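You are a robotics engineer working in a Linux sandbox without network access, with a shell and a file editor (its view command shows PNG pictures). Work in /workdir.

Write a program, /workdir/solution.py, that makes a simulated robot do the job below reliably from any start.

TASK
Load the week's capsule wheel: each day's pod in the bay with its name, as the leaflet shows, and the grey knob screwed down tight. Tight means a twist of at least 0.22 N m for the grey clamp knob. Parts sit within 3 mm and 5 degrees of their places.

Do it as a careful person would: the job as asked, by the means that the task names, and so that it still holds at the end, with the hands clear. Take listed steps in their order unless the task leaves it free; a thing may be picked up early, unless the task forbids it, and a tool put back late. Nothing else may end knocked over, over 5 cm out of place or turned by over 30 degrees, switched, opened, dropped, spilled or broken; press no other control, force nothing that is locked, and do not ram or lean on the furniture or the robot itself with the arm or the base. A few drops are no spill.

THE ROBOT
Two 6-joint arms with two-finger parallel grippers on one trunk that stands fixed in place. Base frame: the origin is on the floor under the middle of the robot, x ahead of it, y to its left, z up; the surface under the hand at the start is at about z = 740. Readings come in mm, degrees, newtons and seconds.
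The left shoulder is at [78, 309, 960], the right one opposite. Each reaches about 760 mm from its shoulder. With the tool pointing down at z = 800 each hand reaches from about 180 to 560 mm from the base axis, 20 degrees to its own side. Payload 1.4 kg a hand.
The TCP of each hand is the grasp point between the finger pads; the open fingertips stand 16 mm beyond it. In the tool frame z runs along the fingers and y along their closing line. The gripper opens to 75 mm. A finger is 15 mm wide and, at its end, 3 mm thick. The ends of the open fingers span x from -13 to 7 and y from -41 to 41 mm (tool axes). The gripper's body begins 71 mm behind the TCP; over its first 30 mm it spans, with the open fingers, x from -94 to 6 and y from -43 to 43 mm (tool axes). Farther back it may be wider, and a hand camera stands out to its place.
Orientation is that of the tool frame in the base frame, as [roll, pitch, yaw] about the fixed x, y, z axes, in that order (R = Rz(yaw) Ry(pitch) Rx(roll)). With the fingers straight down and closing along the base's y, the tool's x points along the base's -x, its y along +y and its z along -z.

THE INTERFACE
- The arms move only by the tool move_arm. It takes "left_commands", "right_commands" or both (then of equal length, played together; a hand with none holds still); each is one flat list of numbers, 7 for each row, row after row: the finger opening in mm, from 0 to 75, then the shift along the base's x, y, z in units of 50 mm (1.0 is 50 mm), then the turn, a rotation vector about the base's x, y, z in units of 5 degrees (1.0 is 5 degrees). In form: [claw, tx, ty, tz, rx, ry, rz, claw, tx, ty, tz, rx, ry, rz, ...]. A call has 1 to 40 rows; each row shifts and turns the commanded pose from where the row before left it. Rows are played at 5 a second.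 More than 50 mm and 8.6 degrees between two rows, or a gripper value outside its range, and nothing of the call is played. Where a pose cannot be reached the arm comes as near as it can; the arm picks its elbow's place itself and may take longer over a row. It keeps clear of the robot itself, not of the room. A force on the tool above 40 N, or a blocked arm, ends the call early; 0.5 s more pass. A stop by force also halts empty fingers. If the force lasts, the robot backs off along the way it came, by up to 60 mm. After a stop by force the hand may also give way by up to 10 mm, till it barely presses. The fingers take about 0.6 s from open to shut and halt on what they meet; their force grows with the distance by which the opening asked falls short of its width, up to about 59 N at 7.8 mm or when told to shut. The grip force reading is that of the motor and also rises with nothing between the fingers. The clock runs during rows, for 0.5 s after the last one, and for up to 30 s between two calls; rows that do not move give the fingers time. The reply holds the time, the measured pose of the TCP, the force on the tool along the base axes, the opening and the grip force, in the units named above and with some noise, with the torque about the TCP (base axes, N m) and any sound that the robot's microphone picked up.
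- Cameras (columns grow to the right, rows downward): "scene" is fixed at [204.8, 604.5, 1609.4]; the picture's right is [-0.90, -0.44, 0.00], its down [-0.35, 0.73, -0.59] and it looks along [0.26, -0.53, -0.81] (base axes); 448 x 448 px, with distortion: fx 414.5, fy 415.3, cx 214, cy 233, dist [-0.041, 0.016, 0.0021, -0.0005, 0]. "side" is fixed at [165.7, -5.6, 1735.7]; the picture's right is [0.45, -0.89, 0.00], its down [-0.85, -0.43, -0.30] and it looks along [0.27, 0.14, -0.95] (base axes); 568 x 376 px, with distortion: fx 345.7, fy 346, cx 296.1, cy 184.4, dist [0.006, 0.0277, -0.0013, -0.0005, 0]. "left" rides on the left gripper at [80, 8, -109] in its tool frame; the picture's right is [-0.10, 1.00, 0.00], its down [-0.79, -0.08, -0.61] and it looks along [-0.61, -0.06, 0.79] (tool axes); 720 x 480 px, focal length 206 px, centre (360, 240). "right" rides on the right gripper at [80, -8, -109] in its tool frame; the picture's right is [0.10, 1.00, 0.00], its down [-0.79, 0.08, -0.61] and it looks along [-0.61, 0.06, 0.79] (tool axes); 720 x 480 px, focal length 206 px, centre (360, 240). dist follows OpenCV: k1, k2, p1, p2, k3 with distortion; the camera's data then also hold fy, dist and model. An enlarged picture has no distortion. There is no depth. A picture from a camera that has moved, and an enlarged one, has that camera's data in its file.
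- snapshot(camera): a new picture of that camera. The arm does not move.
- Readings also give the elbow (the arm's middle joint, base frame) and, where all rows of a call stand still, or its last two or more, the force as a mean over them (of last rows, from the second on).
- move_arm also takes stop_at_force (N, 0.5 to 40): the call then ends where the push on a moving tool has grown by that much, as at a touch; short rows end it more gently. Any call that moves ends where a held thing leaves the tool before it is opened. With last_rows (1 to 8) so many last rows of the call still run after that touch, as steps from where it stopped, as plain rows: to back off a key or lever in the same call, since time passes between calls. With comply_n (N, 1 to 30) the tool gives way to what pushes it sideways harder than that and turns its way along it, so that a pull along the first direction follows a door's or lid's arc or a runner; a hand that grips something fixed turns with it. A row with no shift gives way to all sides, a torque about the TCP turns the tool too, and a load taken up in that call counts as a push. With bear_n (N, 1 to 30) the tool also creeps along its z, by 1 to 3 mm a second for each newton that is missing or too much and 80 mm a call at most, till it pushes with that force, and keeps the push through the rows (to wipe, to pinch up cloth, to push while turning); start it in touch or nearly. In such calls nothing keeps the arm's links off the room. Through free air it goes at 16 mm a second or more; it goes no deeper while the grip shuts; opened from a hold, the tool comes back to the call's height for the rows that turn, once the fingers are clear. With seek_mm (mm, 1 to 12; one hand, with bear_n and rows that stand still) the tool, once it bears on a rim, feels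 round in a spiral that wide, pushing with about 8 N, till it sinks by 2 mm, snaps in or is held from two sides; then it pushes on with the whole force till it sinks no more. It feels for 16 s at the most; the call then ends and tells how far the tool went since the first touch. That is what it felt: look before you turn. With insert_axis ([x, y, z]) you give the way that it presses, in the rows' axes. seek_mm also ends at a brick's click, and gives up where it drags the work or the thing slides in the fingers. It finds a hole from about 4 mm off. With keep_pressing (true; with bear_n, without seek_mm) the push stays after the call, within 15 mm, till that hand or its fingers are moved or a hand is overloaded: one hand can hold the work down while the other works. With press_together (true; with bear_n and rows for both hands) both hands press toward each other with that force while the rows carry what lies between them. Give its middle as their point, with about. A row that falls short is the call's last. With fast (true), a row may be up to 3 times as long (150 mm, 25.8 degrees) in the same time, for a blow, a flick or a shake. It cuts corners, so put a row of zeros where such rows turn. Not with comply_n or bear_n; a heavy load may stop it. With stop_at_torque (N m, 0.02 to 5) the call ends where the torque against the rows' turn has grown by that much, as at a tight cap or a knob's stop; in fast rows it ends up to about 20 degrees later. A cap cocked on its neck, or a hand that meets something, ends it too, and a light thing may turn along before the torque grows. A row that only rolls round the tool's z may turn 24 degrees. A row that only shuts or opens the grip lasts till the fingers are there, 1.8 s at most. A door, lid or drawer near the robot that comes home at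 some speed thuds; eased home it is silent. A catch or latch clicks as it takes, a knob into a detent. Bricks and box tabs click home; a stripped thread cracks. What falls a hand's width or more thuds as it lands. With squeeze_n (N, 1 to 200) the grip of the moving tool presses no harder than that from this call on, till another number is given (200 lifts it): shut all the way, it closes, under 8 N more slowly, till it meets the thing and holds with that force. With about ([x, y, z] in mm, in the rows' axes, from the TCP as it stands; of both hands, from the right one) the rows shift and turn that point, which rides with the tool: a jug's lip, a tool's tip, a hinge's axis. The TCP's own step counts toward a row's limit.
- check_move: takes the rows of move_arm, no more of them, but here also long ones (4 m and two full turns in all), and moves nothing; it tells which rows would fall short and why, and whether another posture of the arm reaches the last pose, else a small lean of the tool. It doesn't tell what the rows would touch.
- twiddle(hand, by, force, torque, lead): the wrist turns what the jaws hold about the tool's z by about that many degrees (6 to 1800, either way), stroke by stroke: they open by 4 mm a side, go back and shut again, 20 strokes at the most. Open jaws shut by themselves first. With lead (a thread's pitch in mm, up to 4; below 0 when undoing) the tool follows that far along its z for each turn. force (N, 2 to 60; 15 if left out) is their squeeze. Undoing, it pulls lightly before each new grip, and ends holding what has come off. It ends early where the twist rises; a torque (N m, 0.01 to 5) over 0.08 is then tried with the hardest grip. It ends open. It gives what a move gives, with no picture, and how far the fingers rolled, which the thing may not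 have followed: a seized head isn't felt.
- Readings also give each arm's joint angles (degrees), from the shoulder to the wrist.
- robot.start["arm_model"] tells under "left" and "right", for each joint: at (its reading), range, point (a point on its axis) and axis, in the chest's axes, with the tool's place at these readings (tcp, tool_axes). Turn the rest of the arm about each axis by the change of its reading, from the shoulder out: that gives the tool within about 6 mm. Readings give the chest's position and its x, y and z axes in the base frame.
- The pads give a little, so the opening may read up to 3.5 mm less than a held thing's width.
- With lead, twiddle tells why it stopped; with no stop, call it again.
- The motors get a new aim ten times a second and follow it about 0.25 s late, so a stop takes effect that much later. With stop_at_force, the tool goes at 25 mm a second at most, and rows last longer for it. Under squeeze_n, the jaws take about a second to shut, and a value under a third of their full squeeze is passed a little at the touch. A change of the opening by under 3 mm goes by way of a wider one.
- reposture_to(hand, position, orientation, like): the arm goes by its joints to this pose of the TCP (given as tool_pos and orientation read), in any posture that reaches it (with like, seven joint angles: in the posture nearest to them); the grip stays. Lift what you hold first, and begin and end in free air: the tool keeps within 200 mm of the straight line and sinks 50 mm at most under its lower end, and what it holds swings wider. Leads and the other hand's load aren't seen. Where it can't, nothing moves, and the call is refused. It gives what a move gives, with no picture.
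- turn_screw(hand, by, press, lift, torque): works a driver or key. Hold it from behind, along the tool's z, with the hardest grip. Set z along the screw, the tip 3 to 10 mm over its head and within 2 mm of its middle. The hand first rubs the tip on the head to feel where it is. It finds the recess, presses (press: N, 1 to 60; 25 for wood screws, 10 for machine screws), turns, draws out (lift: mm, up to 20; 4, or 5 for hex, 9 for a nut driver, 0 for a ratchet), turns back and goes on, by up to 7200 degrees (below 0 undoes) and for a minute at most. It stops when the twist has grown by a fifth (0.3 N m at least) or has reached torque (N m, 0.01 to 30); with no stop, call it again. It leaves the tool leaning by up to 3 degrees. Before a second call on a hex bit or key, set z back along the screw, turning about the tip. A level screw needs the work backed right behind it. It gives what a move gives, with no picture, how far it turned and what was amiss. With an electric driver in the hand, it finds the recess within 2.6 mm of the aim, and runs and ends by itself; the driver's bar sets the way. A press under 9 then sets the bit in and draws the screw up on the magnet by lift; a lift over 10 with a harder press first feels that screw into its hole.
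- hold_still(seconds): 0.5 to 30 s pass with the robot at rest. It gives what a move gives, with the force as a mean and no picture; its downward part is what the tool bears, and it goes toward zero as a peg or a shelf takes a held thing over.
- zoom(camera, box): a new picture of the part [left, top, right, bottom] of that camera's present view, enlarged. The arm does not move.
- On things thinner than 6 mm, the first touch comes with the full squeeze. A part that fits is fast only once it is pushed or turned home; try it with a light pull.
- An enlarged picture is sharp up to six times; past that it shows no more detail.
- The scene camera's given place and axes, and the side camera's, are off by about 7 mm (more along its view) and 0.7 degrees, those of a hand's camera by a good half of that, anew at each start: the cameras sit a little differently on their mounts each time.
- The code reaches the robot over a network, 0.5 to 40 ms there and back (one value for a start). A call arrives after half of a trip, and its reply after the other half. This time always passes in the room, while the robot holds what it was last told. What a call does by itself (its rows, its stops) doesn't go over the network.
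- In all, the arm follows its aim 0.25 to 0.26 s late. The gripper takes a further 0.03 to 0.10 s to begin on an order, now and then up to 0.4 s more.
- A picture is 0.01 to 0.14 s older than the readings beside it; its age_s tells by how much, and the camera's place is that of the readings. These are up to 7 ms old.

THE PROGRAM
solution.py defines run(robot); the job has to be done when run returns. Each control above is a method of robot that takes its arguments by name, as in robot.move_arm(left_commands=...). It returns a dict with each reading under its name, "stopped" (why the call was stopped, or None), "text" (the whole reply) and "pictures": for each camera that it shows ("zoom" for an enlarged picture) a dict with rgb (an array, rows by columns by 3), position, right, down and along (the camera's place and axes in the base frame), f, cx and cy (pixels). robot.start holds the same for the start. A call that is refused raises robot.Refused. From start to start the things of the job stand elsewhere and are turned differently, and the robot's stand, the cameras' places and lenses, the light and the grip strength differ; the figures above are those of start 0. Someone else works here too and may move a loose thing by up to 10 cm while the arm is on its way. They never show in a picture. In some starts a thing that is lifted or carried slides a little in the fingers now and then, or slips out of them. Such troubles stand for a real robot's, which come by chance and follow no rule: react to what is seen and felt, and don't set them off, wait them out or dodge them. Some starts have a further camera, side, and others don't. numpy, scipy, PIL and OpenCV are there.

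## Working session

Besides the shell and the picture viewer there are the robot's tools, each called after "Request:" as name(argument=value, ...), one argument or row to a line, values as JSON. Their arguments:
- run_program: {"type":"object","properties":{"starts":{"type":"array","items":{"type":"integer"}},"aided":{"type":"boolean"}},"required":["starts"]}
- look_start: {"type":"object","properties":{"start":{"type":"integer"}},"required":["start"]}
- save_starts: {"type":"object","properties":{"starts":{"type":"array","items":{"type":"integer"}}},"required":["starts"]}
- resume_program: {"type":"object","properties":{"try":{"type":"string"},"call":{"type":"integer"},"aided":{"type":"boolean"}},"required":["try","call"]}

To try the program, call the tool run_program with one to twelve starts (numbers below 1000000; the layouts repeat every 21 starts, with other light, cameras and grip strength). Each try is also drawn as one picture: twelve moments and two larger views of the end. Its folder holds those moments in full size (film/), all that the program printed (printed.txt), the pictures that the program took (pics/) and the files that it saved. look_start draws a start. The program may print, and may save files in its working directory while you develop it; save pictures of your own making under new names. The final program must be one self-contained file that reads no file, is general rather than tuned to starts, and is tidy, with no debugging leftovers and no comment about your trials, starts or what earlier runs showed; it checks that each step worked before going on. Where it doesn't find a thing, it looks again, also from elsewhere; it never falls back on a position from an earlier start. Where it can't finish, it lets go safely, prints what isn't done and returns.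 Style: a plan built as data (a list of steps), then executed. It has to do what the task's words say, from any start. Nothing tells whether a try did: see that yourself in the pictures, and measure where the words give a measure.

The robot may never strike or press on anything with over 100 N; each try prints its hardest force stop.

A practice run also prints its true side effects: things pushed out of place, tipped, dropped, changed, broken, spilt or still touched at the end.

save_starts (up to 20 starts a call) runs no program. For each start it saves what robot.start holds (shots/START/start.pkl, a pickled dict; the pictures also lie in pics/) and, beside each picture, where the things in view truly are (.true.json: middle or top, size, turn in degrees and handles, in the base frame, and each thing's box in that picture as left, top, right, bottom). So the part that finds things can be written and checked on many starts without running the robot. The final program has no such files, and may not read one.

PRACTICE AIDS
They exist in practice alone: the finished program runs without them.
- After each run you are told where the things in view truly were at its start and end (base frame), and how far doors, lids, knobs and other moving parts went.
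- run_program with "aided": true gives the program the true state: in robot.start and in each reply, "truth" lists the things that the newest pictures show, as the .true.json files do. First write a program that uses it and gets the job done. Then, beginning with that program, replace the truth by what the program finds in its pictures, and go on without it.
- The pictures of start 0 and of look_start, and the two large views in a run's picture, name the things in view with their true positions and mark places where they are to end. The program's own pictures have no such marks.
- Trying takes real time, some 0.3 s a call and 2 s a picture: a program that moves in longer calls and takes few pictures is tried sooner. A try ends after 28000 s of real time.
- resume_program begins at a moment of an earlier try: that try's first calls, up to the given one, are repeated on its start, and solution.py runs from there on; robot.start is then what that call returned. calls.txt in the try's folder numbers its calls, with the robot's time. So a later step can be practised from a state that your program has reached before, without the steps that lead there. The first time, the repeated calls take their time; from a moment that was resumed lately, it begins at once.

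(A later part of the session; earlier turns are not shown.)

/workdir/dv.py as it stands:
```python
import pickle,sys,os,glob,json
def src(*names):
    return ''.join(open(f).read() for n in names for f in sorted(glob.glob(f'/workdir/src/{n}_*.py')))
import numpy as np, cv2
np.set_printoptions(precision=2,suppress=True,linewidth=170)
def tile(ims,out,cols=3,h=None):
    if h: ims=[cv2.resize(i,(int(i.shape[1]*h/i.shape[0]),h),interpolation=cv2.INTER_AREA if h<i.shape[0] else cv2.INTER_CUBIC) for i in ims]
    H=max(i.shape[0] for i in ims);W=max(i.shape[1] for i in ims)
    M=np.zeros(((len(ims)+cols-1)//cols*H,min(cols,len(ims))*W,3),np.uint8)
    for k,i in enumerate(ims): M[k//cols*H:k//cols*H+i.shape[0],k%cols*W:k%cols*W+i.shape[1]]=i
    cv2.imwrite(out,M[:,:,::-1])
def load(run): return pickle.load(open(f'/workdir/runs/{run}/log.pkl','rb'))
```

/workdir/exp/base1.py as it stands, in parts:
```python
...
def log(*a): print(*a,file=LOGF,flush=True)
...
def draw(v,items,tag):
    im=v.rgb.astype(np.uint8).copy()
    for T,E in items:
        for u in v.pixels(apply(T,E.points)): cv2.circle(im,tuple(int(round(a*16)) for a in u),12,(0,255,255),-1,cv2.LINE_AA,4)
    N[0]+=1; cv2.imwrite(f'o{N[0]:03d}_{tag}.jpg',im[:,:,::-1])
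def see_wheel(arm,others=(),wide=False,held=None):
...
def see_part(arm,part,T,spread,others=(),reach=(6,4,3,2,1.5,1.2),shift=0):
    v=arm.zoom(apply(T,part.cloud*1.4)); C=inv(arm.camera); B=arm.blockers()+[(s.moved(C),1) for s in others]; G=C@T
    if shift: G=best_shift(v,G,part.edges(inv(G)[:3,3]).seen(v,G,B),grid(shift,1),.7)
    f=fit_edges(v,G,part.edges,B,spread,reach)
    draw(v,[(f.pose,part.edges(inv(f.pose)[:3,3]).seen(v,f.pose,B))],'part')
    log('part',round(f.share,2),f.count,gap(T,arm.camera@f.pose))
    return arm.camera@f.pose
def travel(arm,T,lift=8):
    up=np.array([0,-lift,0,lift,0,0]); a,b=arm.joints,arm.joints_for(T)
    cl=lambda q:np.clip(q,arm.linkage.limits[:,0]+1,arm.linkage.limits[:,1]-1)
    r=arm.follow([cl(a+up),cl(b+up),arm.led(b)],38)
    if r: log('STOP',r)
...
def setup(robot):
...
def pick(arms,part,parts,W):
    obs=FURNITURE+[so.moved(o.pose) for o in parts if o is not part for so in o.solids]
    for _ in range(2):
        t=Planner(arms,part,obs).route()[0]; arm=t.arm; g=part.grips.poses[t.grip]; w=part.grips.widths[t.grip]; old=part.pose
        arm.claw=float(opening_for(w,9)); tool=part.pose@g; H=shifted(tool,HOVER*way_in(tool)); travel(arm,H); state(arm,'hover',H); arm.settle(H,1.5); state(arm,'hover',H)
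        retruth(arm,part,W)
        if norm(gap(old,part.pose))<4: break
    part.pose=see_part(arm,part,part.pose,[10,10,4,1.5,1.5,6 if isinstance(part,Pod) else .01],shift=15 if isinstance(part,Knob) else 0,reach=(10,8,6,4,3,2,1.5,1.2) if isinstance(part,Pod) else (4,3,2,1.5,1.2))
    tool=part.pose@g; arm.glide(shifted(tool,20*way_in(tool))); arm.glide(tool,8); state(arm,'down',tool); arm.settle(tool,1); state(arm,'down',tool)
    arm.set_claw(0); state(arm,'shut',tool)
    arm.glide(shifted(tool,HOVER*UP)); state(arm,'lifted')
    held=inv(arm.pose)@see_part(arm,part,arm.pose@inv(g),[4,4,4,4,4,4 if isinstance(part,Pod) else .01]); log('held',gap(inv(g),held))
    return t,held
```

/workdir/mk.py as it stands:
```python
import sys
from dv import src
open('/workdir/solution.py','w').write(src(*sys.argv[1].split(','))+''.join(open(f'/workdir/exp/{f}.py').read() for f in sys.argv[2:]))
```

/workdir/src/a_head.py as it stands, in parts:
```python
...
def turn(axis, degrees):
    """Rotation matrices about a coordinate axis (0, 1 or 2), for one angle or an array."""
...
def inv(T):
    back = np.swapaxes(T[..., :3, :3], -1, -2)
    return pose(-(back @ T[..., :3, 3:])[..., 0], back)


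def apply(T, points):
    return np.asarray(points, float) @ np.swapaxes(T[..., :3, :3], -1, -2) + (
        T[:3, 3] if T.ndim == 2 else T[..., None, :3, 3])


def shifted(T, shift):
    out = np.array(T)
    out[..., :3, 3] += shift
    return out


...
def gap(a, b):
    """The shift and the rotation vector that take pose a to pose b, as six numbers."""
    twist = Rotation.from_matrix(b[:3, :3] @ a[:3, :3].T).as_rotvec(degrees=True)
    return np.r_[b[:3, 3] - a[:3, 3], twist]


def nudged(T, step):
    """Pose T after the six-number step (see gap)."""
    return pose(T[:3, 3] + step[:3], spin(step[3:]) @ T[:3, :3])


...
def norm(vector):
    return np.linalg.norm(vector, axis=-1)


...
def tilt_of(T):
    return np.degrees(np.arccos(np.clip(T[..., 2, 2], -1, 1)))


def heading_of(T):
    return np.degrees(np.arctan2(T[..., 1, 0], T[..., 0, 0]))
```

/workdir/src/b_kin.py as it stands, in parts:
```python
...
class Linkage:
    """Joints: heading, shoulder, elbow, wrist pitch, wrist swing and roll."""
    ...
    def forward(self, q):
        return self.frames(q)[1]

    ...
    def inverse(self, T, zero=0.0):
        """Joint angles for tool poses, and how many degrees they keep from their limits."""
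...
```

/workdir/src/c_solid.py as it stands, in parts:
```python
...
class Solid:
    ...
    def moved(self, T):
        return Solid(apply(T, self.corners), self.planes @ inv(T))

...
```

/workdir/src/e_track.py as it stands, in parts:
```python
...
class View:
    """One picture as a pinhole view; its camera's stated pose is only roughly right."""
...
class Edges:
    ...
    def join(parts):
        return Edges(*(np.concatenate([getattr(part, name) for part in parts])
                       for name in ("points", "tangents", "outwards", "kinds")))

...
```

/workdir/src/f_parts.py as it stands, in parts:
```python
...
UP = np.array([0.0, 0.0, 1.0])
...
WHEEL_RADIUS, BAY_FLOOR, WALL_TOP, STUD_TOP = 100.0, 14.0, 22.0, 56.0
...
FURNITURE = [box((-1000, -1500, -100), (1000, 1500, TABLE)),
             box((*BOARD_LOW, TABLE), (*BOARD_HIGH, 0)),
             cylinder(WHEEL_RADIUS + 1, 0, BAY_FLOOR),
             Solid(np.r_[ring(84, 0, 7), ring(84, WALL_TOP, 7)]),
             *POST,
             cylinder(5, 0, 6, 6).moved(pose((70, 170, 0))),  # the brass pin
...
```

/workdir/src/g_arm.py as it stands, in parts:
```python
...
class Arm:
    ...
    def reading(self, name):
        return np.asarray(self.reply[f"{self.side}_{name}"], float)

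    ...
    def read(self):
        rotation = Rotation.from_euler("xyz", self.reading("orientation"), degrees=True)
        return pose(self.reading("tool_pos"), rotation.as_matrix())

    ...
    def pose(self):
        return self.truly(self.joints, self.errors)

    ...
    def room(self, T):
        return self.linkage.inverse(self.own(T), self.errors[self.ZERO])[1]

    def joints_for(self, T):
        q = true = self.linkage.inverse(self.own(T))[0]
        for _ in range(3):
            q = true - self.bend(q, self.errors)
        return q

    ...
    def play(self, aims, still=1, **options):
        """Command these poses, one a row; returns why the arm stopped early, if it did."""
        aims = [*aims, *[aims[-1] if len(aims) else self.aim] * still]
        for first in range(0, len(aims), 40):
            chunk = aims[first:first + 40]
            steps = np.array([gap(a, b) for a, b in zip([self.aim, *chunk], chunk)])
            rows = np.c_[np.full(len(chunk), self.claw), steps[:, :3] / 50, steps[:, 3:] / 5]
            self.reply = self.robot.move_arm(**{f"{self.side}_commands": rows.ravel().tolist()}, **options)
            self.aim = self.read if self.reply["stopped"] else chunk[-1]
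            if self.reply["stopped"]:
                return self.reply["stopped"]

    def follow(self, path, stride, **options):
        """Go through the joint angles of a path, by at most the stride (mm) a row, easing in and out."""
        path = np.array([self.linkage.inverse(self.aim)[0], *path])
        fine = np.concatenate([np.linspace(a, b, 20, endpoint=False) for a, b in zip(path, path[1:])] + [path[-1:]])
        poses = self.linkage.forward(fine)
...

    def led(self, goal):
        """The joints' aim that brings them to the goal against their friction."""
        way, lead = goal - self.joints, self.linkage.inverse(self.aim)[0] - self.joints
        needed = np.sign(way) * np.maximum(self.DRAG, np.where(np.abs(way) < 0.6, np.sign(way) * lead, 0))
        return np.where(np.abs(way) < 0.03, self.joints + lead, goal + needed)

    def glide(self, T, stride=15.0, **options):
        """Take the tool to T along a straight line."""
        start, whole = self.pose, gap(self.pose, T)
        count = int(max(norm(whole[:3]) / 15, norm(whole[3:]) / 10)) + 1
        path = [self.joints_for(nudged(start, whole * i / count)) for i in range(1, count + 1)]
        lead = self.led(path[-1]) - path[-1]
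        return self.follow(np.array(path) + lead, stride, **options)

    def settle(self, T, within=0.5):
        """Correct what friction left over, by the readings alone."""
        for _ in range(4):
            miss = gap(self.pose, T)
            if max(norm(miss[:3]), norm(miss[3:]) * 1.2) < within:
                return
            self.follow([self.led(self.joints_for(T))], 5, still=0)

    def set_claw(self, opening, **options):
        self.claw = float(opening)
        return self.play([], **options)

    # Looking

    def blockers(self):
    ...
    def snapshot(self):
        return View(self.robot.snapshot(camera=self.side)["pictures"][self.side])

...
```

```bash
cd /workdir; python - <<'E'
from dv import *
exec(src('a','b'))
d=pickle.load(open('shots/6/start.pkl','rb')); K=Linkage(d['arm_model']['left'],np.array(d['chest position']))
L=load('010_start6'); z=L[0]
f=lambda v:' '.join(f'{x:5.1f}' for x in v)
print('aim | read | FK(q) | stated | true | q')
for e in L:
    fk=lambda e:K.forward(e['q'][[0,1,3,4,5,6]]*[-1,1,1,1,1,1]-[0,0,0,0,90,0])
    st=lambda e:e['stated']@inv(z['stated'])@z['read']
    print(f(gap(z['aim'],e['aim'])[:3]),'|',f(gap(z['read'],e['read'])[:3]),'|',f(gap(fk(z),fk(e))[:3]),'|',f(gap(st(z),st(e))[:3]),'|',f(gap(z['true'],e['true'])[:3]),'|',f((e['q']-z['q'])[[0,1,3,4,5,6]]))
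print(gap(fk(z),z['read']))
E
```

```text
aim | read | FK(q) | stated | true | q
  0.0   0.0   0.0 |   0.0   0.0   0.0 |   0.0   0.0   0.0 |   0.0   0.0   0.0 |   0.0   0.0   0.0 |   0.0   0.0   0.0   0.0   0.0   0.0
  0.7   0.0   0.0 |   0.5  -0.1  -0.2 |   0.6  -0.2   0.6 |   0.6   0.1  -0.3 |   0.9  -0.2  -0.1 |   0.0  -0.1   0.0  -0.1   0.0   0.0
  1.4   0.0   0.0 |   0.8  -0.6   0.3 |   0.8  -1.0   0.5 |   1.2  -0.7   0.1 |   1.1  -0.2  -0.0 |   0.1  -0.1   0.0  -0.2   0.0   0.0
  2.1   0.0   0.0 |   2.3   0.0   0.6 |   2.2  -0.6   1.0 |   2.2  -0.0   0.5 |   2.5  -0.6   0.5 |   0.0   0.1  -0.5   0.0   0.0   0.0
  2.8   0.0   0.0 |   2.4   0.0   0.6 |   2.2  -0.6   1.0 |   2.3  -0.1   0.5 |   2.5  -0.6   0.5 |   0.0   0.1  -0.5   0.0   0.0   0.0
  3.5   0.0   0.0 |   2.4   0.0   0.6 |   2.2  -0.6   1.0 |   2.3  -0.1   0.5 |   2.6  -0.5   0.5 |   0.0   0.1  -0.5   0.0   0.0   0.0
  4.2   0.0   0.0 |   3.4   0.1   0.9 |   3.6  -0.4   1.5 |   3.6  -0.1   0.9 |   3.8  -0.7   1.0 |  -0.1   0.3  -1.0   0.2   0.0  -0.1
  4.9   0.0   0.0 |   4.6   0.6   1.5 |   4.2   0.2   2.0 |   4.5   0.8   1.3 |   4.8  -0.1   1.5 |  -0.2   0.4  -1.3   0.4   0.0  -0.1
  5.6   0.0   0.0 |   5.2   0.4   1.8 |   4.9   0.0   2.1 |   5.5   0.3   1.8 |   5.6  -0.3   2.0 |  -0.2   0.6  -1.7   0.6   0.0  -0.1
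  4.9   0.0   0.0 |   5.4   0.4   1.8 |   5.3  -0.1   2.0 |   5.6   0.3   1.8 |   5.6  -0.3   2.0 |  -0.2   0.6  -1.7   0.5   0.0  -0.1
  4.2   0.0   0.0 |   3.1   1.4  -0.2 |   2.6   0.7   0.3 |   3.1   1.1  -0.3 |   3.2   0.4  -0.1 |  -0.2   0.5  -1.0   0.4   0.0  -0.1
  3.5   0.0   0.0 |   3.1   1.3  -0.2 |   2.6   0.7   0.3 |   3.0   1.0  -0.4 |   3.2   0.4  -0.1 |  -0.2   0.5  -1.0   0.4   0.0  -0.1
  2.8   0.0   0.0 |   2.4   0.6  -0.4 |   2.3   0.0  -0.2 |   2.5   0.8  -0.8 |   2.6   0.6  -0.5 |  -0.1   0.5  -0.9   0.3   0.0  -0.1
  2.1   0.0   0.0 |   1.2   0.9  -1.6 |   1.0   0.4  -0.9 |   1.3   0.8  -1.6 |   1.5   0.9  -1.8 |  -0.1   0.4  -0.5   0.2   0.0  -0.1
  1.4   0.0   0.0 |  -0.9   1.4  -2.9 |  -1.1   1.0  -2.8 |  -0.6   1.4  -3.0 |  -0.4   1.5  -3.2 |  -0.1   0.3   0.2  -0.1   0.0  -0.1
  0.7   0.0   0.0 |  -0.9   1.4  -2.9 |  -1.1   1.0  -2.8 |  -0.8   1.4  -3.0 |  -0.4   1.5  -3.2 |  -0.1   0.3   0.2  -0.1   0.0  -0.1
  0.0   0.0   0.0 |  -1.6   1.3  -2.7 |  -1.9   0.5  -2.5 |  -1.6   1.4  -2.8 |  -1.0   1.7  -3.3 |   0.0   0.1   0.5  -0.2   0.0  -0.1
 -0.7   0.0   0.0 |  -2.7   1.3  -2.6 |  -3.4   0.9  -2.6 |  -2.7   1.5  -2.7 |  -2.3   2.0  -3.0 |   0.0  -0.2   1.1  -0.4   0.0  -0.1
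 -1.4   0.0   0.0 |  -3.1   1.6  -2.2 |  -3.4   1.6  -2.0 |  -3.2   1.8  -2.3 |  -2.8   2.1  -2.6 |  -0.1  -0.4   1.3  -0.5   0.0  -0.1
 -2.1   0.0   0.0 |  -3.2   1.6  -2.3 |  -3.4   1.6  -2.0 |  -3.2   1.8  -2.4 |  -2.8   2.1  -2.6 |  -0.1  -0.4   1.3  -0.5   0.0  -0.1
 -2.8   0.0   0.0 |  -4.0   1.9  -1.9 |  -4.0   1.8  -1.3 |  -3.8   1.9  -2.1 |  -3.4   2.3  -2.1 |  -0.1  -0.6   1.5  -0.5   0.0  -0.1
 -3.5   0.0   0.0 |  -4.6   2.3  -2.4 |  -4.6   2.0  -2.3 |  -4.0   2.1  -2.4 |  -4.1   2.5  -2.7 |  -0.1  -0.7   1.9  -0.8   0.0  -0.1
 -4.2   0.0   0.0 |  -5.0   1.7  -1.8 |  -5.3   1.5  -1.6 |  -4.8   1.7  -2.0 |  -4.2   2.5  -2.8 |   0.0  -0.9   2.1  -0.8   0.0   0.0
 -2.2   0.0   0.0 |  -3.6   2.2  -1.7 |  -3.4   1.6  -0.9 |  -3.3   2.1  -1.8 |  -3.1   2.2  -1.7 |  -0.1  -0.8   1.7  -0.8   0.0  -0.1
 -0.2   0.0   0.0 |  -0.8   1.6   0.2 |  -1.0   1.0   0.5 |  -0.6   1.5   0.3 |  -0.2   1.4   0.2 |  -0.1  -0.7   1.1  -0.7   0.0  -0.1
  1.8   0.0   0.0 |   1.9   0.8   0.9 |   1.9   0.9   1.2 |   2.2   1.2   0.7 |   2.4   0.7   1.0 |  -0.2  -0.1  -0.2  -0.1   0.0  -0.1
  1.8   0.7   0.0 |   2.4   0.8   1.0 |   2.4   0.7   1.4 |   2.6   1.1   0.9 |   2.9   0.5   1.0 |  -0.2  -0.2  -0.1  -0.3   0.0  -0.1
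  1.8   1.4   0.0 |   1.6   1.8   0.3 |   1.0   1.1   0.4 |   1.8   1.8  -0.0 |   1.7   1.1   0.2 |  -0.2  -0.2   0.2  -0.3   0.0  -0.1
  1.8   2.1   0.0 |   1.3   2.1   0.4 |   1.2   1.8   0.8 |   1.6   2.1   0.1 |   1.7   1.2   0.2 |  -0.3  -0.2   0.1  -0.2   0.0  -0.1
  1.8   2.8   0.0 |   0.8   3.6  -0.6 |   0.1   2.4  -0.5 |   1.0   3.6  -0.5 |   1.1   2.3  -0.3 |  -0.4  -0.1   0.3  -0.2   0.1  -0.3
  1.8   3.5   0.0 |   0.6   3.4  -0.7 |   0.3   2.7  -0.2 |   0.8   3.4  -0.6 |   0.7   2.7  -0.7 |  -0.4  -0.2   0.4  -0.3   0.0  -0.2
  1.8   4.2   0.0 |   0.5   5.1  -0.5 |   0.1   4.1  -0.6 |   0.7   5.0  -0.8 |   0.9   4.3  -0.9 |  -0.6  -0.2   0.5  -0.3   0.0  -0.4
  1.8   4.9   0.0 |   0.5   5.1  -0.6 |   0.2   4.1  -0.1 |   0.7   5.0  -0.8 |   1.0   4.3  -0.8 |  -0.6  -0.2   0.4  -0.2   0.0  -0.4
  1.8   5.6   0.0 |   0.9   5.7  -0.9 |   0.6   4.7  -0.7 |   1.1   5.8  -0.9 |   1.1   4.9  -1.0 |  -0.7  -0.2   0.5  -0.4   0.0  -0.5
  1.8   4.9   0.0 |   0.7   5.7  -0.7 |   0.7   4.6  -0.2 |   1.0   5.7  -0.8 |   1.2   4.9  -0.8 |  -0.7  -0.2   0.4  -0.3   0.0  -0.5
  1.8   4.2   0.0 |   0.9   4.7  -0.6 |   0.5   3.9  -0.2 |   1.1   4.8  -0.8 |   1.2   4.9  -0.8 |  -0.6  -0.2   0.4  -0.3   0.0  -0.5
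  1.8   3.5   0.0 |   0.6   4.6  -0.4 |  -0.0   3.4  -0.1 |   0.8   4.7  -0.6 |   1.3   4.8  -0.8 |  -0.5  -0.2   0.4  -0.2   0.0  -0.5
  1.8   2.8   0.0 |   0.6   4.2  -0.4 |  -0.1   3.4  -0.6 |   0.8   4.2  -0.6 |   1.3   4.9  -0.7 |  -0.5  -0.2   0.5  -0.3   0.0  -0.5
  1.8   2.1   0.0 |   0.4   3.7  -1.0 |  -0.4   2.8  -1.0 |   0.8   3.8  -0.9 |   1.0   4.8  -1.1 |  -0.4  -0.2   0.6  -0.4   0.0  -0.4
  1.8   1.4   0.0 |   1.0   3.5  -0.1 |   0.4   2.6   0.6 |   0.9   3.5  -0.3 |   1.8   4.5  -0.1 |  -0.4  -0.2   0.2  -0.1   0.0  -0.4
  1.8   0.7   0.0 |   1.1   2.9   0.4 |   0.6   1.8   0.7 |   1.7   2.9   0.5 |   1.8   3.9   0.0 |  -0.3  -0.1   0.0   0.0   0.0  -0.4
  1.8   0.0   0.0 |   2.7   2.1   1.0 |   1.9   1.5   1.0 |   2.7   1.7   0.8 |   3.4   3.0   1.1 |  -0.3   0.0  -0.3   0.0   0.0  -0.3
  1.8  -0.7   0.0 |   2.6   1.8   1.4 |   2.6   1.4   2.0 |   3.0   1.6   1.4 |   3.2   1.7   1.3 |  -0.3  -0.1  -0.4   0.0   0.0  -0.2
  1.8  -1.4   0.0 |   2.3   0.1   1.3 |   2.3   0.0   2.0 |   2.6   0.6   1.5 |   3.2   1.4   1.4 |  -0.1  -0.1  -0.4   0.0   0.0  -0.1
  1.8  -2.1   0.0 |   2.2   0.0   1.2 |   2.1  -0.7   2.0 |   2.4   0.4   1.3 |   3.1   1.2   1.3 |   0.0  -0.1  -0.4   0.0   0.0  -0.1
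  1.8  -2.8   0.0 |   2.1  -0.8   0.7 |   2.0  -1.3   1.0 |   2.2  -0.7   0.7 |   2.8   0.1   0.8 |   0.1   0.1  -0.5   0.0   0.0   0.0
  1.8  -3.5   0.0 |   2.5  -0.9   1.1 |   1.6  -1.2   1.1 |   2.5  -0.8   1.0 |   3.1   0.1   1.1 |   0.1   0.1  -0.5   0.1   0.0   0.0
  1.8  -4.2   0.0 |   2.3  -1.9   1.6 |   2.1  -2.0   1.8 |   2.4  -2.0   1.7 |   3.2  -1.0   1.7 |   0.2   0.1  -0.7   0.2   0.0   0.2
  1.8  -2.2   0.0 |   1.4  -0.9   0.7 |   1.4  -1.0   1.0 |   1.6  -0.9   0.7 |   1.7  -0.6   0.6 |   0.1   0.0  -0.3   0.0   0.0   0.2
  1.8  -0.2   0.0 |  -0.1   1.0  -1.0 |  -0.5   0.6  -0.8 |   0.3   1.3  -1.1 |   0.1   0.2  -1.1 |  -0.1   0.0   0.2  -0.1   0.1   0.0
  1.8   1.8   0.0 |   0.3   2.7  -0.6 |   0.0   1.8  -0.1 |   0.4   2.8  -0.6 |   0.4   1.3  -1.0 |  -0.3  -0.1   0.2  -0.1   0.1  -0.2
  1.8   1.8   0.7 |   0.3   2.5  -1.1 |  -0.1   1.9  -0.8 |   0.4   2.6  -0.9 |   0.5   1.7  -1.1 |  -0.3   0.0   0.2  -0.1   0.1  -0.1
  1.8   1.8   1.4 |   0.1   2.5  -1.0 |  -0.5   2.0  -0.7 |   0.2   2.6  -0.9 |   0.4   1.8  -1.0 |  -0.3   0.0   0.2   0.0   0.1  -0.1
  1.8   1.8   2.1 |   0.2   2.5  -1.0 |  -0.1   1.9  -0.8 |   0.3   2.6  -0.9 |   0.4   1.8  -1.0 |  -0.3   0.0   0.2  -0.1   0.1  -0.1
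  1.8   1.8   2.8 |   0.0   2.6  -0.8 |  -0.1   1.9  -0.3 |   0.1   2.8  -0.7 |   0.3   1.9  -0.9 |  -0.3   0.0   0.1   0.0   0.1  -0.1
  1.8   1.8   3.5 |   0.8   2.2   0.7 |   0.6   1.7   0.9 |   1.1   2.3   0.4 |   0.9   1.7   0.4 |  -0.3   0.0  -0.2   0.2   0.1  -0.1
  1.8   1.8   4.2 |   1.6   1.2   2.4 |   1.8   0.9   3.1 |   1.7   1.4   2.5 |   1.8   1.5   1.9 |  -0.2  -0.1  -0.6   0.4   0.0  -0.1
  1.8   1.8   4.9 |   0.8   2.0   2.1 |   0.4   1.0   2.7 |   0.9   2.3   2.3 |   1.3   1.6   2.0 |  -0.2   0.0  -0.6   0.7   0.1  -0.1
  1.8   1.8   5.6 |   1.1   2.2   2.3 |   1.0   1.6   3.0 |   1.3   2.6   2.6 |   1.5   1.7   2.2 |  -0.3   0.0  -0.7   0.7   0.1  -0.1
  1.8   1.8   4.9 |   1.3   2.5   2.6 |   0.5   1.6   2.7 |   1.4   2.7   2.6 |   1.5   1.7   2.3 |  -0.3   0.0  -0.6   0.7   0.1  -0.2
  1.8   1.8   4.2 |   1.1   1.2   2.2 |   0.7   0.5   2.6 |   1.3   1.1   2.3 |   1.5   1.7   2.3 |  -0.1   0.0  -0.6   0.6   0.0  -0.1
  1.8   1.8   3.5 |   1.2   2.1   2.3 |   1.0   1.6   2.6 |   1.3   2.1   2.3 |   1.5   1.7   2.2 |  -0.3   0.0  -0.6   0.6   0.1  -0.1
  1.8   1.8   2.8 |   1.2   2.1   1.9 |   0.9   1.6   2.1 |   1.3   2.1   1.9 |   1.3   1.8   1.8 |  -0.3   0.0  -0.5   0.5   0.1  -0.1
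  1.8   1.8   2.1 |   1.1   2.1   1.9 |   0.9   1.6   2.1 |   1.2   2.1   1.9 |   1.3   1.8   1.8 |  -0.3   0.0  -0.5   0.5   0.1  -0.1
  1.8   1.8   1.4 |  -0.3   2.4  -0.3 |  -0.9   1.4   0.1 |  -0.3   2.4  -0.4 |  -0.2   2.3  -0.5 |  -0.2  -0.1   0.2   0.1   0.1  -0.1
  1.8   1.8   0.7 |  -0.4   2.6  -0.4 |  -0.6   1.3  -0.2 |  -0.4   2.6  -0.4 |  -0.2   2.3  -0.5 |  -0.2   0.0   0.1   0.1   0.1  -0.1
  1.8   1.8   0.0 |  -0.3   2.6  -0.4 |  -0.6   1.3  -0.2 |  -0.3   2.6  -0.4 |  -0.2   2.3  -0.5 |  -0.2   0.0   0.1   0.1   0.1  -0.1
  1.8   1.8  -0.7 |   0.1   2.6  -0.6 |  -0.5   2.0  -0.7 |   0.2   2.5  -0.7 |   0.2   2.1  -0.6 |  -0.3   0.0   0.2   0.0   0.1  -0.1
  1.8   1.8  -1.4 |   0.1   2.6  -0.6 |  -0.5   2.0  -0.7 |   0.2   2.5  -0.6 |   0.2   2.1  -0.6 |  -0.3   0.0   0.2   0.0   0.1  -0.1
  1.8   1.8  -2.1 |   0.8   1.8  -0.7 |   0.3   1.0  -0.2 |   1.0   2.1  -0.7 |   0.8   2.0  -0.8 |  -0.2  -0.1   0.2  -0.2   0.1  -0.1
  1.8   1.8  -2.8 |   0.6   2.3  -1.8 |   0.7   1.7  -1.1 |   0.7   2.5  -1.7 |   0.7   2.0  -1.8 |  -0.3  -0.1   0.4  -0.5   0.1  -0.1
  1.8   1.8  -3.5 |   0.5   2.4  -1.8 |   0.3   1.8  -1.0 |   0.6   2.5  -1.8 |   0.7   2.0  -1.9 |  -0.3  -0.1   0.4  -0.4   0.1  -0.1
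  1.8   1.8  -4.2 |   1.0   2.7  -2.0 |   0.4   1.7  -1.8 |   1.1   2.8  -1.9 |   1.1   2.1  -2.0 |  -0.3   0.0   0.4  -0.5   0.1  -0.2
  1.8   1.8  -2.2 |   0.8   2.6  -1.7 |   0.6   1.6  -1.1 |   0.9   2.8  -1.7 |   1.1   2.1  -1.9 |  -0.3  -0.1   0.4  -0.5   0.1  -0.2
  1.8   1.8  -0.2 |   0.5   2.7  -1.6 |   0.0   1.8  -1.7 |   0.6   2.8  -1.6 |   0.9   2.1  -1.8 |  -0.3   0.0   0.4  -0.4   0.1  -0.2
  1.8   1.8   1.8 |   0.4   2.4   0.0 |  -0.2   1.1   0.1 |   0.6   2.4  -0.3 |   1.0   2.1  -0.4 |  -0.2   0.0   0.0   0.1   0.1  -0.2
[ -3.98 -13.67   0.38   6.21  -1.78  34.33]
```

```bash
cd /workdir; python - <<'E'
s=open('src/g_arm.py').read()
a=s.index('    def led(self'); b=s.index('    def set_claw')
s=s[:a]+'''    def led(self, goal):
        """The joints' aim that brings them to the goal against their friction."""
        way, lead = goal - self.joints, self.linkage.inverse(self.aim)[0] - self.joints
        sliding = np.minimum(np.abs(way) / 0.4, 1)
        return goal + sliding * np.sign(way) * self.DRAG + (1 - sliding) * np.clip(lead, -self.DRAG, self.DRAG)

    def glide(self, T, stride=15.0, **options):
        """Take the tool to T along a straight line."""
        start, whole = self.pose, gap(self.pose, T)
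        count = int(max(norm(whole[:3]) / 15, norm(whole[3:]) / 10)) + 1
        path = [self.joints_for(nudged(start, whole * i / count)) for i in range(1, count + 1)]
        lead = self.led(path[-1]) - path[-1]
        return self.follow(np.array(path) + lead, stride, **options)

    def nudge(self, step, stride=5.0, **options):
        """Change the aim by a small step, given in the world's axes."""
        change = self.joints_for(nudged(self.pose, step)) - self.joints
        return self.follow([self.linkage.inverse(self.aim)[0] + change], stride, **options)

    def settle(self, T, within=1.0):
        """Correct what friction left over, by the readings alone."""
        for _ in range(3):
            miss = gap(self.pose, T)
            if max(norm(miss[:2]), abs(miss[2]) / 2.5, norm(miss[3:])) < within:
                return
            self.nudge(0.85 * miss, still=0)

'''+s[b:]
s=s.replace('''            self.aim = self.read if self.reply["stopped"] else chunk[-1]
            if self.reply["stopped"]:
                return self.reply["stopped"]
''','''            if self.reply["stopped"]:
                passed = [nudged(start, step * part) for start, step in zip([self.aim, *chunk], steps)
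                          for part in np.linspace(0, 1, 11)]
                self.aim = min(passed, key=lambda T: norm(gap(T, self.read) * (1, 1, 1, 2, 2, 2)))
                return self.reply["stopped"]
            self.aim = chunk[-1]
''')
open('src/g_arm.py','w').write(s)
s=open('exp/base1.py').read()
s=s.replace("part.pose=see_part(arm,part,part.pose,[10,10,4,1.5,1.5,6 if isinstance(part,Pod) else .01],shift=15 if isinstance(part,Knob) else 0,reach=(10,8,6,4,3,2,1.5,1.2) if isinstance(part,Pod) else (4,3,2,1.5,1.2))","part.pose=see_part(arm,part,part.pose,[10,10,4,1.5,1.5,6 if isinstance(part,Pod) else .01],shift=20)")
open('exp/base1.py','w').write(s)
E
cat > exp/e6.py <<'E'
def run(robot):
    W,arms,parts=setup(robot)
    for a in arms: see_wheel(a,wide=True)
    a=arms[0]; log(robot.check_move(left_commands=[75,0,0,0,0,0,0])['text'])
    part=parts[0]; t,held=pick(arms,part,parts,W); arm=t.arm; goal=part.goal
    T=shifted(goal@inv(held),36*UP); travel(arm,T); arm.settle(T)
    see_wheel(arm,wide=True,held=(part,held))
    for off in ([1.5,0,0],[-1.5,0,0],[0,2,0],[3,0,0],[-3,0,0],[0,3.5,0],[0,0,3],[0,0,6],[0,0,0]):
        held=inv(arm.pose)@see_part(arm,part,arm.pose@held,[3]*6,reach=(3,2,1.5,1.2))
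        G=goal@pose((off[0],off[1],0),turn(2,off[2])); T=shifted(G@inv(held),12*UP); arm.glide(T,6); arm.settle(T); see_wheel(arm,held=(part,held))
        pre=gap(np.eye(4),inv(goal)@arm.pose@held)
        arm.nudge(np.r_[0,0,-pre[2]-6,0,0,0],4); post=gap(np.eye(4),inv(goal)@arm.pose@held)
        see_wheel(arm,held=(part,held)); P=see_part(arm,part,arm.pose@held,[3]*6,reach=(3,2,1.5,1.2),others=[FURNITURE[3]])
        log('>>',off,'pre',pre,'post',post,'seen',gap(np.eye(4),inv(goal)@P),arm.reading('contact_force'))
        for k in range(3):
            e=gap(P,goal)
            if e[2]>-3: break
            arm.nudge(e*[1.5,1.5,0,0,0,1.3],3); see_wheel(arm,held=(part,held)); P=see_part(arm,part,arm.pose@held,[3]*6,reach=(3,2,1.5,1.2),others=[FURNITURE[3]])
            log('>>   drag',gap(np.eye(4),inv(goal)@P))
        if off!=[0,0,0]: arm.glide(shifted(T,24*UP),6)
    arm.set_claw(48); arm.glide(shifted(T,40*UP)); part.pose=goal; done=[so.moved(goal) for so in part.solids]
    part=parts[-1]; t,held=pick(arms,part,parts,W); arm=t.arm; log('knob',t.final,tilt_of(arm.pose))
    sym=lambda h:h
    def goal_now(h):
        P=arm.pose@h; return pose((0,0,STUD_TOP),turn(2,heading_of(t.target)))@inv(h)
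    T=shifted(goal_now(held),20*UP); travel(arm,T); arm.settle(T); see_wheel(arm,done,wide=True,held=(part,held))
    held=inv(arm.pose)@see_part(arm,part,arm.pose@held,[3,3,3,3,3,.01],reach=(3,2,1.5,1.2))
    T=shifted(goal_now(held),5*UP); arm.glide(T,5); arm.settle(T); see_wheel(arm,done,held=(part,held)); arm.settle(T,.7)
    def kn(tag):
        P=arm.pose@held; log('>>',tag,P[:3,3],round(tilt_of(P),1),round(heading_of(P)),arm.reading('contact_force'),arm.reading('moment'),arm.width,arm.reply['stopped'],arm.reply['text'].split('\n')[-1][:80] if 'chest' not in arm.reply['text'].split('\n')[-1] else '')
    kn('over')
    for k in range(5): arm.nudge(np.r_[0,0,-3,0,0,0]); kn('down')
    see_wheel(arm,done,held=(part,held)); P=see_part(arm,part,arm.pose@held,[3,3,3,3,3,.01],reach=(3,2,1.5,1.2)); log('>> seen',P[:3,3],tilt_of(P))
    draw(View(robot.snapshot(camera='scene')['pictures']['scene']),[],'scene')
    def rot(deg,**o):
        c=pose(apply(arm.aim@held,[0,0,0])); n=int(abs(deg)/7.5)+1
        arm.play([c@pose(rotation=turn(2,deg*i/n))@inv(c)@arm.aim for i in range(1,n+1)],**o)
    log([ (d,round(float(arm.room(pose(rotation=turn(2,d))@arm.pose)))) for d in range(-120,121,20)])
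    for s in range(8):
        rot(-30); kn('turn'); rot(-30); kn('turn')
        arm.set_claw(50); kn('open'); rot(60); kn('back')
        see_wheel(arm,done+[so.moved(arm.pose@held) for so in part.solids]); P=see_part(arm,part,pose((0,0,P[2,3])),[3,3,5,3,3,.01],reach=(4,3,2,1.5,1.2)); log('>> seen',P[:3,3],tilt_of(P))
        arm.glide(pose(P[:3,3],turn(2,heading_of(arm.pose@held)))@inv(held),5); arm.set_claw(0); arm.nudge(np.r_[0,0,-5,0,0,0]); kn('shut')
    arm.set_claw(50); arm.glide(shifted(arm.pose,50*UP))
E
python mk.py a,b,c,e,f,g,h base1 e6
```

```text
(no output)
```

Request:
run_program(
  starts=[6],
  aided=true,
)

```text
start 6: the program ran to its end; ended at 232 s after 248 calls; force stops 0; side effects: none; picture: runs/011_start6/film.png
truly, at the start (base frame, mm): red monday pod middle [347.0, 0.0, 754.0], turned 165.0 degrees; orange tuesday pod middle [489.0, 518.0, 754.0], turned -104.0 degrees; yellow wednesday pod middle [660.0, 201.0, 766.0], turned -92.0 degrees; green thursday pod middle [618.0, 463.0, 766.0], turned -15.0 degrees; blue friday pod middle [352.0, 129.0, 754.0], turned -83.0 degrees; purple saturday pod middle [395.0, 485.0, 763.0], turned -100.0 degrees; pink sunday pod middle [370.0, -116.0, 762.0], turned -34.0 degrees; grey clamp knob middle [623.0, 355.0, 763.0], turned 113.0 degrees; pod wheel middle [500.0, 160.0, 780.0], turned -90.0 degrees; dark work board middle [550.0, 160.0, 749.0], turned -90.0 degrees
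truly, at the end (base frame, mm): red monday pod middle [447.0, 160.0, 780.0], turned -90.0 degrees; orange tuesday pod middle [489.0, 518.0, 754.0], turned -104.0 degrees; yellow wednesday pod middle [660.0, 201.0, 766.0], turned -92.0 degrees; green thursday pod middle [618.0, 463.0, 766.0], turned -15.0 degrees; blue friday pod middle [352.0, 129.0, 754.0], turned -83.0 degrees; purple saturday pod middle [395.0, 486.0, 763.0], turned -100.0 degrees; pink sunday pod middle [370.0, -116.0, 762.0], turned -34.0 degrees; grey clamp knob middle [514.0, 121.0, 799.0], turned 46.0 degrees; pod wheel middle [500.0, 160.0, 780.0], turned -90.0 degrees; dark work board middle [550.0, 160.0, 749.0], turned -90.0 degrees; leaflet middle [825.0, 172.0, 873.0], turned -91.0 degrees; divider middle [515.0, -450.0, 774.0], turned 0.0 degrees; slotted block middle [515.0, -450.0, 750.0], turned 0.0 degrees; cloth tray middle [275.0, -675.0, 762.0], turned -90.0 degrees
```

```bash
cd /workdir; grep -v "^wheel\|^part" runs/011_start6/log.txt | cut -c1-220
```

```text
every row is in reach
hover miss [ 2.66 -3.93  1.03 -0.55 -0.19  0.01] lead [-1.75  2.44 -2.61] F [-2.1  1.8  0.1] [-0.01  0.02 -0.04] w 58.1 0.1 None t 10.7 []
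hover miss [ 0.75 -0.92 -1.55  0.17 -0.18 -0.09] lead [-2.14  2.77 -0.91] F [ 7.3 -7.2 -0.7] [ 0.03  0.09 -0.03] w 58.1 0.1 None t 11.5 []
down miss [-0.89 -0.76  1.05  0.14  0.02 -0.08] lead [-1.26  1.29 -4.63] F [-0.3  1.5  0.9] [0.04 0.05 0.  ] w 58.1 0.0 None t 14.2 []
down miss [-0.09  0.02 -0.83  0.02 -0.06  0.03] lead [-1.28  1.15 -3.64] F [ 5.3 -5.8 -0.5] [0.06 0.07 0.04] w 58.1 0.0 None t 15.0 []
shut miss [-1.26  0.06 -3.16  0.13  0.03  0.22] lead [-0.08  1.05 -1.34] F [0.7 0.2 1.2] [-0.01 -0.03 -0.01] w 39.2 54.1 None t 16.4 []
lifted miss  lead [-0.09 -0.36  5.07] F [-0.4  0.4 -1. ] [ 0.02 -0.05  0.04] w 39.2 53.8 None t 18.1 []
held [-1.18 -0.1  -3.65  0.04 -0.08 -0.29]
>> [1.5, 0, 0] pre [ 2.3  -0.39 11.96 -0.   -0.1   0.14] post [ 3.31  0.93  8.7   0.87 -0.16 -0.21] seen [ 2.98 -0.07  8.93  0.96 -0.05 -0.14] [-0.3  1.   7.5]
>>   drag [ 2.53  0.18  8.65  1.24 -0.77 -0.27]
>>   drag [-0.44 -0.25 -0.75  0.68 -1.19  0.53]
>> [-1.5, 0, 0] pre [-2.36  0.12  9.94 -0.12 -0.03 -0.08] post [-3.28  0.93  8.65 -0.13  0.07 -0.19] seen [-3.5   0.6   8.97  0.16  0.06 -0.19] [-3.1  1.2  7.5]
>>   drag [-3.24  0.54  9.07  1.07  0.49 -0.38]
>>   drag [-1.8   0.27  8.87  1.02  1.07  0.14]
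>>   drag [ 1.17 -0.02  6.57  1.39  1.    0.16]
>> [0, 2, 0] pre [ 0.95  1.26 10.97 -0.11 -0.2  -0.14] post [ 0.63  1.28  0.89 -0.2  -0.2  -0.13] seen [ 0.87  1.25  1.46 -0.07 -1.01  0.38] [1.3 0.5 3.5]
>> [3, 0, 0] pre [ 2.96  1.49 11.29 -0.13 -0.06 -0.07] post [ 1.17  2.04  0.61  0.26  0.36 -0.1 ] seen [ 1.02  1.2   1.04  0.35 -0.58  0.51] [0.3 0.9 3.4]
>> [-3, 0, 0] pre [-2.7   1.2  10.43  0.01 -0.13 -0.45] post [-0.41  0.5   0.71  0.02 -0.51 -0.53] seen [-0.32 -0.26 -0.13 -0.7  -0.23 -0.71] [-0.4  0.   3.4]
>> [0, 3.5, 0] pre [-0.68  3.12 10.85 -0.04 -0.09  0.13] post [-1.85  3.15  9.04  0.64  0.14 -0.01] seen [-1.72  3.23  8.92  0.43  0.41 -0.19] [1.1 0.8 6.7]
>>   drag [-1.67  3.33  8.8   1.6   0.45 -0.05]
>>   drag [-1.31  3.27  8.99  2.46  0.72  0.37]
>>   drag [-1.38  3.15  8.91  3.39  1.09 -0.09]
>> [0, 0, 3] pre [ 0.56 -2.46 10.85 -0.37 -0.2   3.4 ] post [-0.46 -1.94  7.49 -0.2   0.4   3.36] seen [-0.65 -2.21  7.86 -0.21  0.44  3.45] [-0.4  0.2  3.8]
>>   drag [ 0.63  0.51  3.48  0.36 -1.11 -0.01]
>>   drag [ 0.62  0.41  3.4   0.34 -1.05 -0.14]
>>   drag [ 0.5   0.59  1.2   0.31 -1.3  -0.2 ]
>> [0, 0, 6] pre [-0.49 -0.45 10.64 -0.12  0.04  6.  ] post [-1.73  1.67  9.08  0.65  0.38  6.05] seen [-1.9   1.14  9.11  0.58  0.84  5.81] [-2.8  2.4  8.5]
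>>   drag [-4.83  3.34  9.61  2.    1.06 -0.62]
>>   drag [-4.23  3.19  9.83  2.8   2.04 -0.24]
>>   drag [-3.41  2.94 10.11  3.2   3.54 -0.18]
>> [0, 0, 0] pre [-0.27 -1.17 12.21 -0.23 -0.28  0.05] post [-3.34 -0.43  8.76  0.14  0.43 -0.2 ] seen [-3.18 -0.48  8.91  0.3   0.16 -0.06] [1.1 0.2 6.3]
>>   drag [-3.04 -0.32  9.07  0.54  0.74  0.02]
>>   drag [-2.83 -0.4   9.48  0.85  1.55  0.25]
>>   drag [-2.52 -0.41  9.66  0.66  2.23  0.14]
hover miss [ 2.99  0.41  1.72  0.15 -0.34 -0.13] lead [-1.61  0.52 -3.22] F [14.   1.5  0.4] [-0.08  0.11  0.07] w 48.1 0.1 None t 122.0 []
hover miss [ 0.25  1.36 -0.8  -0.14  0.05 -0.05] lead [ 0.03 -2.07  1.94] F [13.4  0.8 -0.2] [0.05 0.1  0.09] w 48.1 0.1 None t 123.6 []
down miss [-0.04  0.29 -0.66 -0.01 -0.04 -0.21] lead [-1.51 -1.23 -3.96] F [-0.6 -0.4 -0.1] [ 0.    0.03 -0.02] w 48.1 0.1 None t 126.7 []
down miss [-0.04  0.29 -0.66 -0.01 -0.04 -0.21] lead [-1.51 -1.23 -3.96] F [-0.6 -0.4 -0.1] [ 0.    0.03 -0.02] w 48.1 0.1 None t 126.7 []
shut miss [ 0.37 -0.12 -1.1  -0.13  0.18  0.25] lead [-1.91 -0.83 -3.56] F [2.9 1.  2. ] [-0.01 -0.02 -0.03] w 28.8 53.5 None t 128.2 []
lifted miss  lead [ 2.92 -0.06  7.71] F [-3.7  0.3 -2.3] [-0.03 -0.06  0.02] w 28.8 53.8 None t 129.9 []
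held [ 0.01 -0.09 -0.88 -0.26  0.17  0.12]
knob True 155.46230931169163
>> over [-0.15 -0.29 62.16] 0.1 0 [ 2.1 -0.3 -1.1] [-0.01  0.02 -0.02] 28.8 None 
>> down [ 0.15 -0.38 61.96] 0.1 0 [ 1.8  0.7 -0.3] [-0.01  0.04 -0.02] 28.8 None 
>> down [ 1.28 -1.25 61.48] 0.5 0 [ 2.1 -0.3 -0.8] [0.03 0.05 0.02] 28.8 None 
>> down [ 2.63 -1.46 60.69] 0.9 0 [0.5 0.1 1.3] [-0.01  0.04  0.  ] 28.8 None 
>> down [ 2.78 -1.36 57.04] 0.7 0 [-1.   0.2 -0.1] [0.02 0.02 0.04] 28.8 None 
>> down [ 3.07 -1.45 54.8 ] 0.9 0 [0.4 0.  0.6] [ 0.03  0.06 -0.01] 28.8 None 
>> seen [ 3.52 -2.12 55.48] 0.9366467381647763
[(-120, 7), (-100, 23), (-80, 37), (-60, 49), (-40, 57), (-20, 60), (0, 58), (20, 52), (40, 41), (60, 27), (80, 12), (100, -8), (120, -31)]
>> turn [ 4.82 -3.9  55.69] 2.5 -30 [-1.5  0.   0.3] [ 0.02 -0.03  0.04] 28.8 None 
>> turn [ 5.35 -3.94 56.29] 4.3 -60 [ 0.4 -0.8  0.8] [0.08 0.04 0.01] 28.8 None 
>> open [ 6.4  -4.51 57.23] 4.2 -60 [-0.7  0.1  1.1] [-0.01  0.02 -0.01] 50.0 None 
>> back [ 5.12 -3.32 55.3 ] 1.4 0 [-2.   0.9  0.6] [-0.05 -0.03 -0.01] 50.0 None 
>> seen [-0.3  -2.03 56.14] 2.2957922776976476
>> shut [ 3.67 -2.62 57.22] 0.6 0 [ 0.4 -0.4  0.8] [-0.01  0.02  0.  ] 0.0 None 
>> turn [ 3.42 -3.14 54.11] 2.3 -30 [ 7.8 -2.8  0.6] [0.02 0.08 0.1 ] 0.0 None 
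>> turn [ 3.16 -2.91 55.43] 4.3 -60 [-3.4  0.2  0.3] [ 0.   -0.01  0.06] 0.0 None 
>> open [ 2.64 -3.49 55.09] 3.9 -60 [-1.8  0.9  0.2] [ 0.02 -0.01 -0.03] 49.8 None 
>> back [ 2.98 -3.21 55.29] 0.5 0 [ 6.6 -2.   0.1] [ 0.01  0.06 -0.09] 49.8 None 
>> seen [-0.21 -0.55 60.81] 1.0820264889269717
>> shut [-0.24 -1.09 56.91] 0.3 0 [ 1.1 -0.3 -0.4] [-0.02  0.04  0.01] 0.0 None 
>> turn [-0.41 -0.55 55.69] 1.7 -30 [ 1.4 -0.9 -0.7] [0.02 0.03 0.  ] 0.0 None 
>> turn [ 0.16 -1.04 60.12] 3.7 -60 [-2.9  0.4  0.9] [-0.02 -0.02  0.07] 0.0 None 
>> open [ 0.15 -1.2  60.15] 3.8 -60 [-1.8 -0.3 -0.1] [0.01 0.01 0.02] 49.5 None 
>> back [-0.75 -1.04 59.13] 0.6 -1 [-1.9  1.5  0. ] [-0.04 -0.03 -0.02] 49.5 None 
>> seen [-0.87 -0.03 62.84] 2.342672376895734
>> shut [-0.26 -0.14 60.06] 0.1 0 [ 7.2 -2.6 -1.3] [ 0.03  0.11 -0.11] 0.0 None 
>> turn [-1.    0.73 53.93] 1.7 -30 [-0.5  0.4 -1.4] [ 0.03 -0.02  0.03] 0.0 None 
>> turn [ 0.78 -1.11 58.29] 4.0 -60 [-3.   0.4 -0.4] [ 0.03 -0.03 -0.02] 0.0 None 
>> open [ 1.09 -1.44 58.52] 4.1 -60 [-1.9  0.7  0.4] [ 0.02 -0.02 -0.05] 50.4 None 
>> back [ 1.75  0.33 58.69] 0.4 -1 [-1.9  1.   1. ] [-0.05  0.   -0.03] 50.4 None 
>> seen [-1.09 -0.8  63.71] 6.074700873763151
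>> shut [ 1.72 -1.5  62.58] 0.5 -1 [ 0.4 -0.2  1. ] [-0.01  0.02  0.  ] 0.0 None 
>> turn [-0.46 -1.2  60.  ] 1.9 -30 [ 0.   0.6 -0.3] [ 0.    0.01 -0.01] 0.0 None 
>> turn [ 2.45 -3.45 65.5 ] 4.1 -60 [-5.3  1.1  0.7] [ 0.09 -0.12  0.14] 0.0 None 
>> open [ 2.78 -3.53 64.81] 4.1 -60 [-2.4  0.1  0. ] [-0.03 -0.05  0.03] 50.0 None 
>> back [ 0.83 -2.22 63.79] 0.6 -1 [-3.8  2.8 -0.6] [-0.05 -0.02 -0.05] 50.0 None 
>> seen [-0.32  0.43 65.42] 5.248721118239659
>> shut [ 2.39 -0.7  65.49] 0.4 -1 [-1.3  0.4  0.6] [-0.01  0.05  0.03] 0.2 None 
>> turn [ 1.02  1.01 58.86] 1.8 -30 [ 1.4 -1.2 -1.3] [0.04 0.01 0.06] 0.2 None 
>> turn [ 2.24 -0.84 63.58] 3.9 -60 [-1.9  0.  -0.1] [ 0.   -0.06  0.04] 0.2 None 
>> open [ 3.09 -0.58 63.85] 3.9 -60 [-0.2 -0.5  0.8] [ 0.01 -0.03 -0.01] 50.5 None 
>> back [ 1.79 -0.12 63.8 ] 0.7 -1 [-3.8  1.   0.5] [ 0.04 -0.02  0.02] 50.5 None 
>> seen [ 0.64  0.68 65.23] 4.117564933877188
>> shut [ 2.13 -0.59 61.72] 0.1 -1 [1.1 1.  2.7] [-0.03  0.12 -0.08] 0.0 None 
>> turn [ 2.02  1.16 57.01] 2.0 -30 [ 2.6 -1.1  0.2] [0.02 0.04 0.01] 0.0 None 
>> turn [ 2.62 -0.66 61.53] 4.4 -61 [ 7.6 -2.4 -0.1] [0.   0.1  0.08] 0.0 None 
>> open [ 2.59 -0.17 61.11] 4.2 -60 [-0.4  0.1  0.2] [0.   0.02 0.  ] 49.8 None 
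>> back [ 3.55  0.   62.13] 0.6 -1 [-1.7  0.2  0.5] [-0.01 -0.05  0.  ] 49.8 None 
>> seen [ 2.22  1.13 64.13] 4.150601010725659
>> shut [ 3.39  0.73 58.51] 0.2 -1 [-4.4  1.7 -0.4] [-0.01 -0.02  0.01] 0.0 None 
>> turn [ 2.33  1.05 55.46] 1.9 -30 [ 0.7 -0.6  0.2] [ 0.03 -0.03  0.03] 0.0 None 
>> turn [ 4.08  0.26 60.08] 4.2 -61 [-5.9  1.4 -0.7] [-0.02 -0.1   0.04] 0.0 None 
>> open [ 4.34  0.35 60.76] 4.1 -61 [ 2.5 -0.3  1.2] [0.07 0.05 0.04] 50.1 None 
>> back [ 2.34  1.07 58.91] 0.3 -1 [0.1 0.8 0.5] [-0.03 -0.03 -0.07] 50.1 None 
>> seen [-1.62 -0.49 64.53] 6.250761432452925
>> shut [-0.82 -0.35 62.01] 0.3 -1 [ 1.3 -0.2  1. ] [0.04 0.04 0.03] 0.0 None 
```

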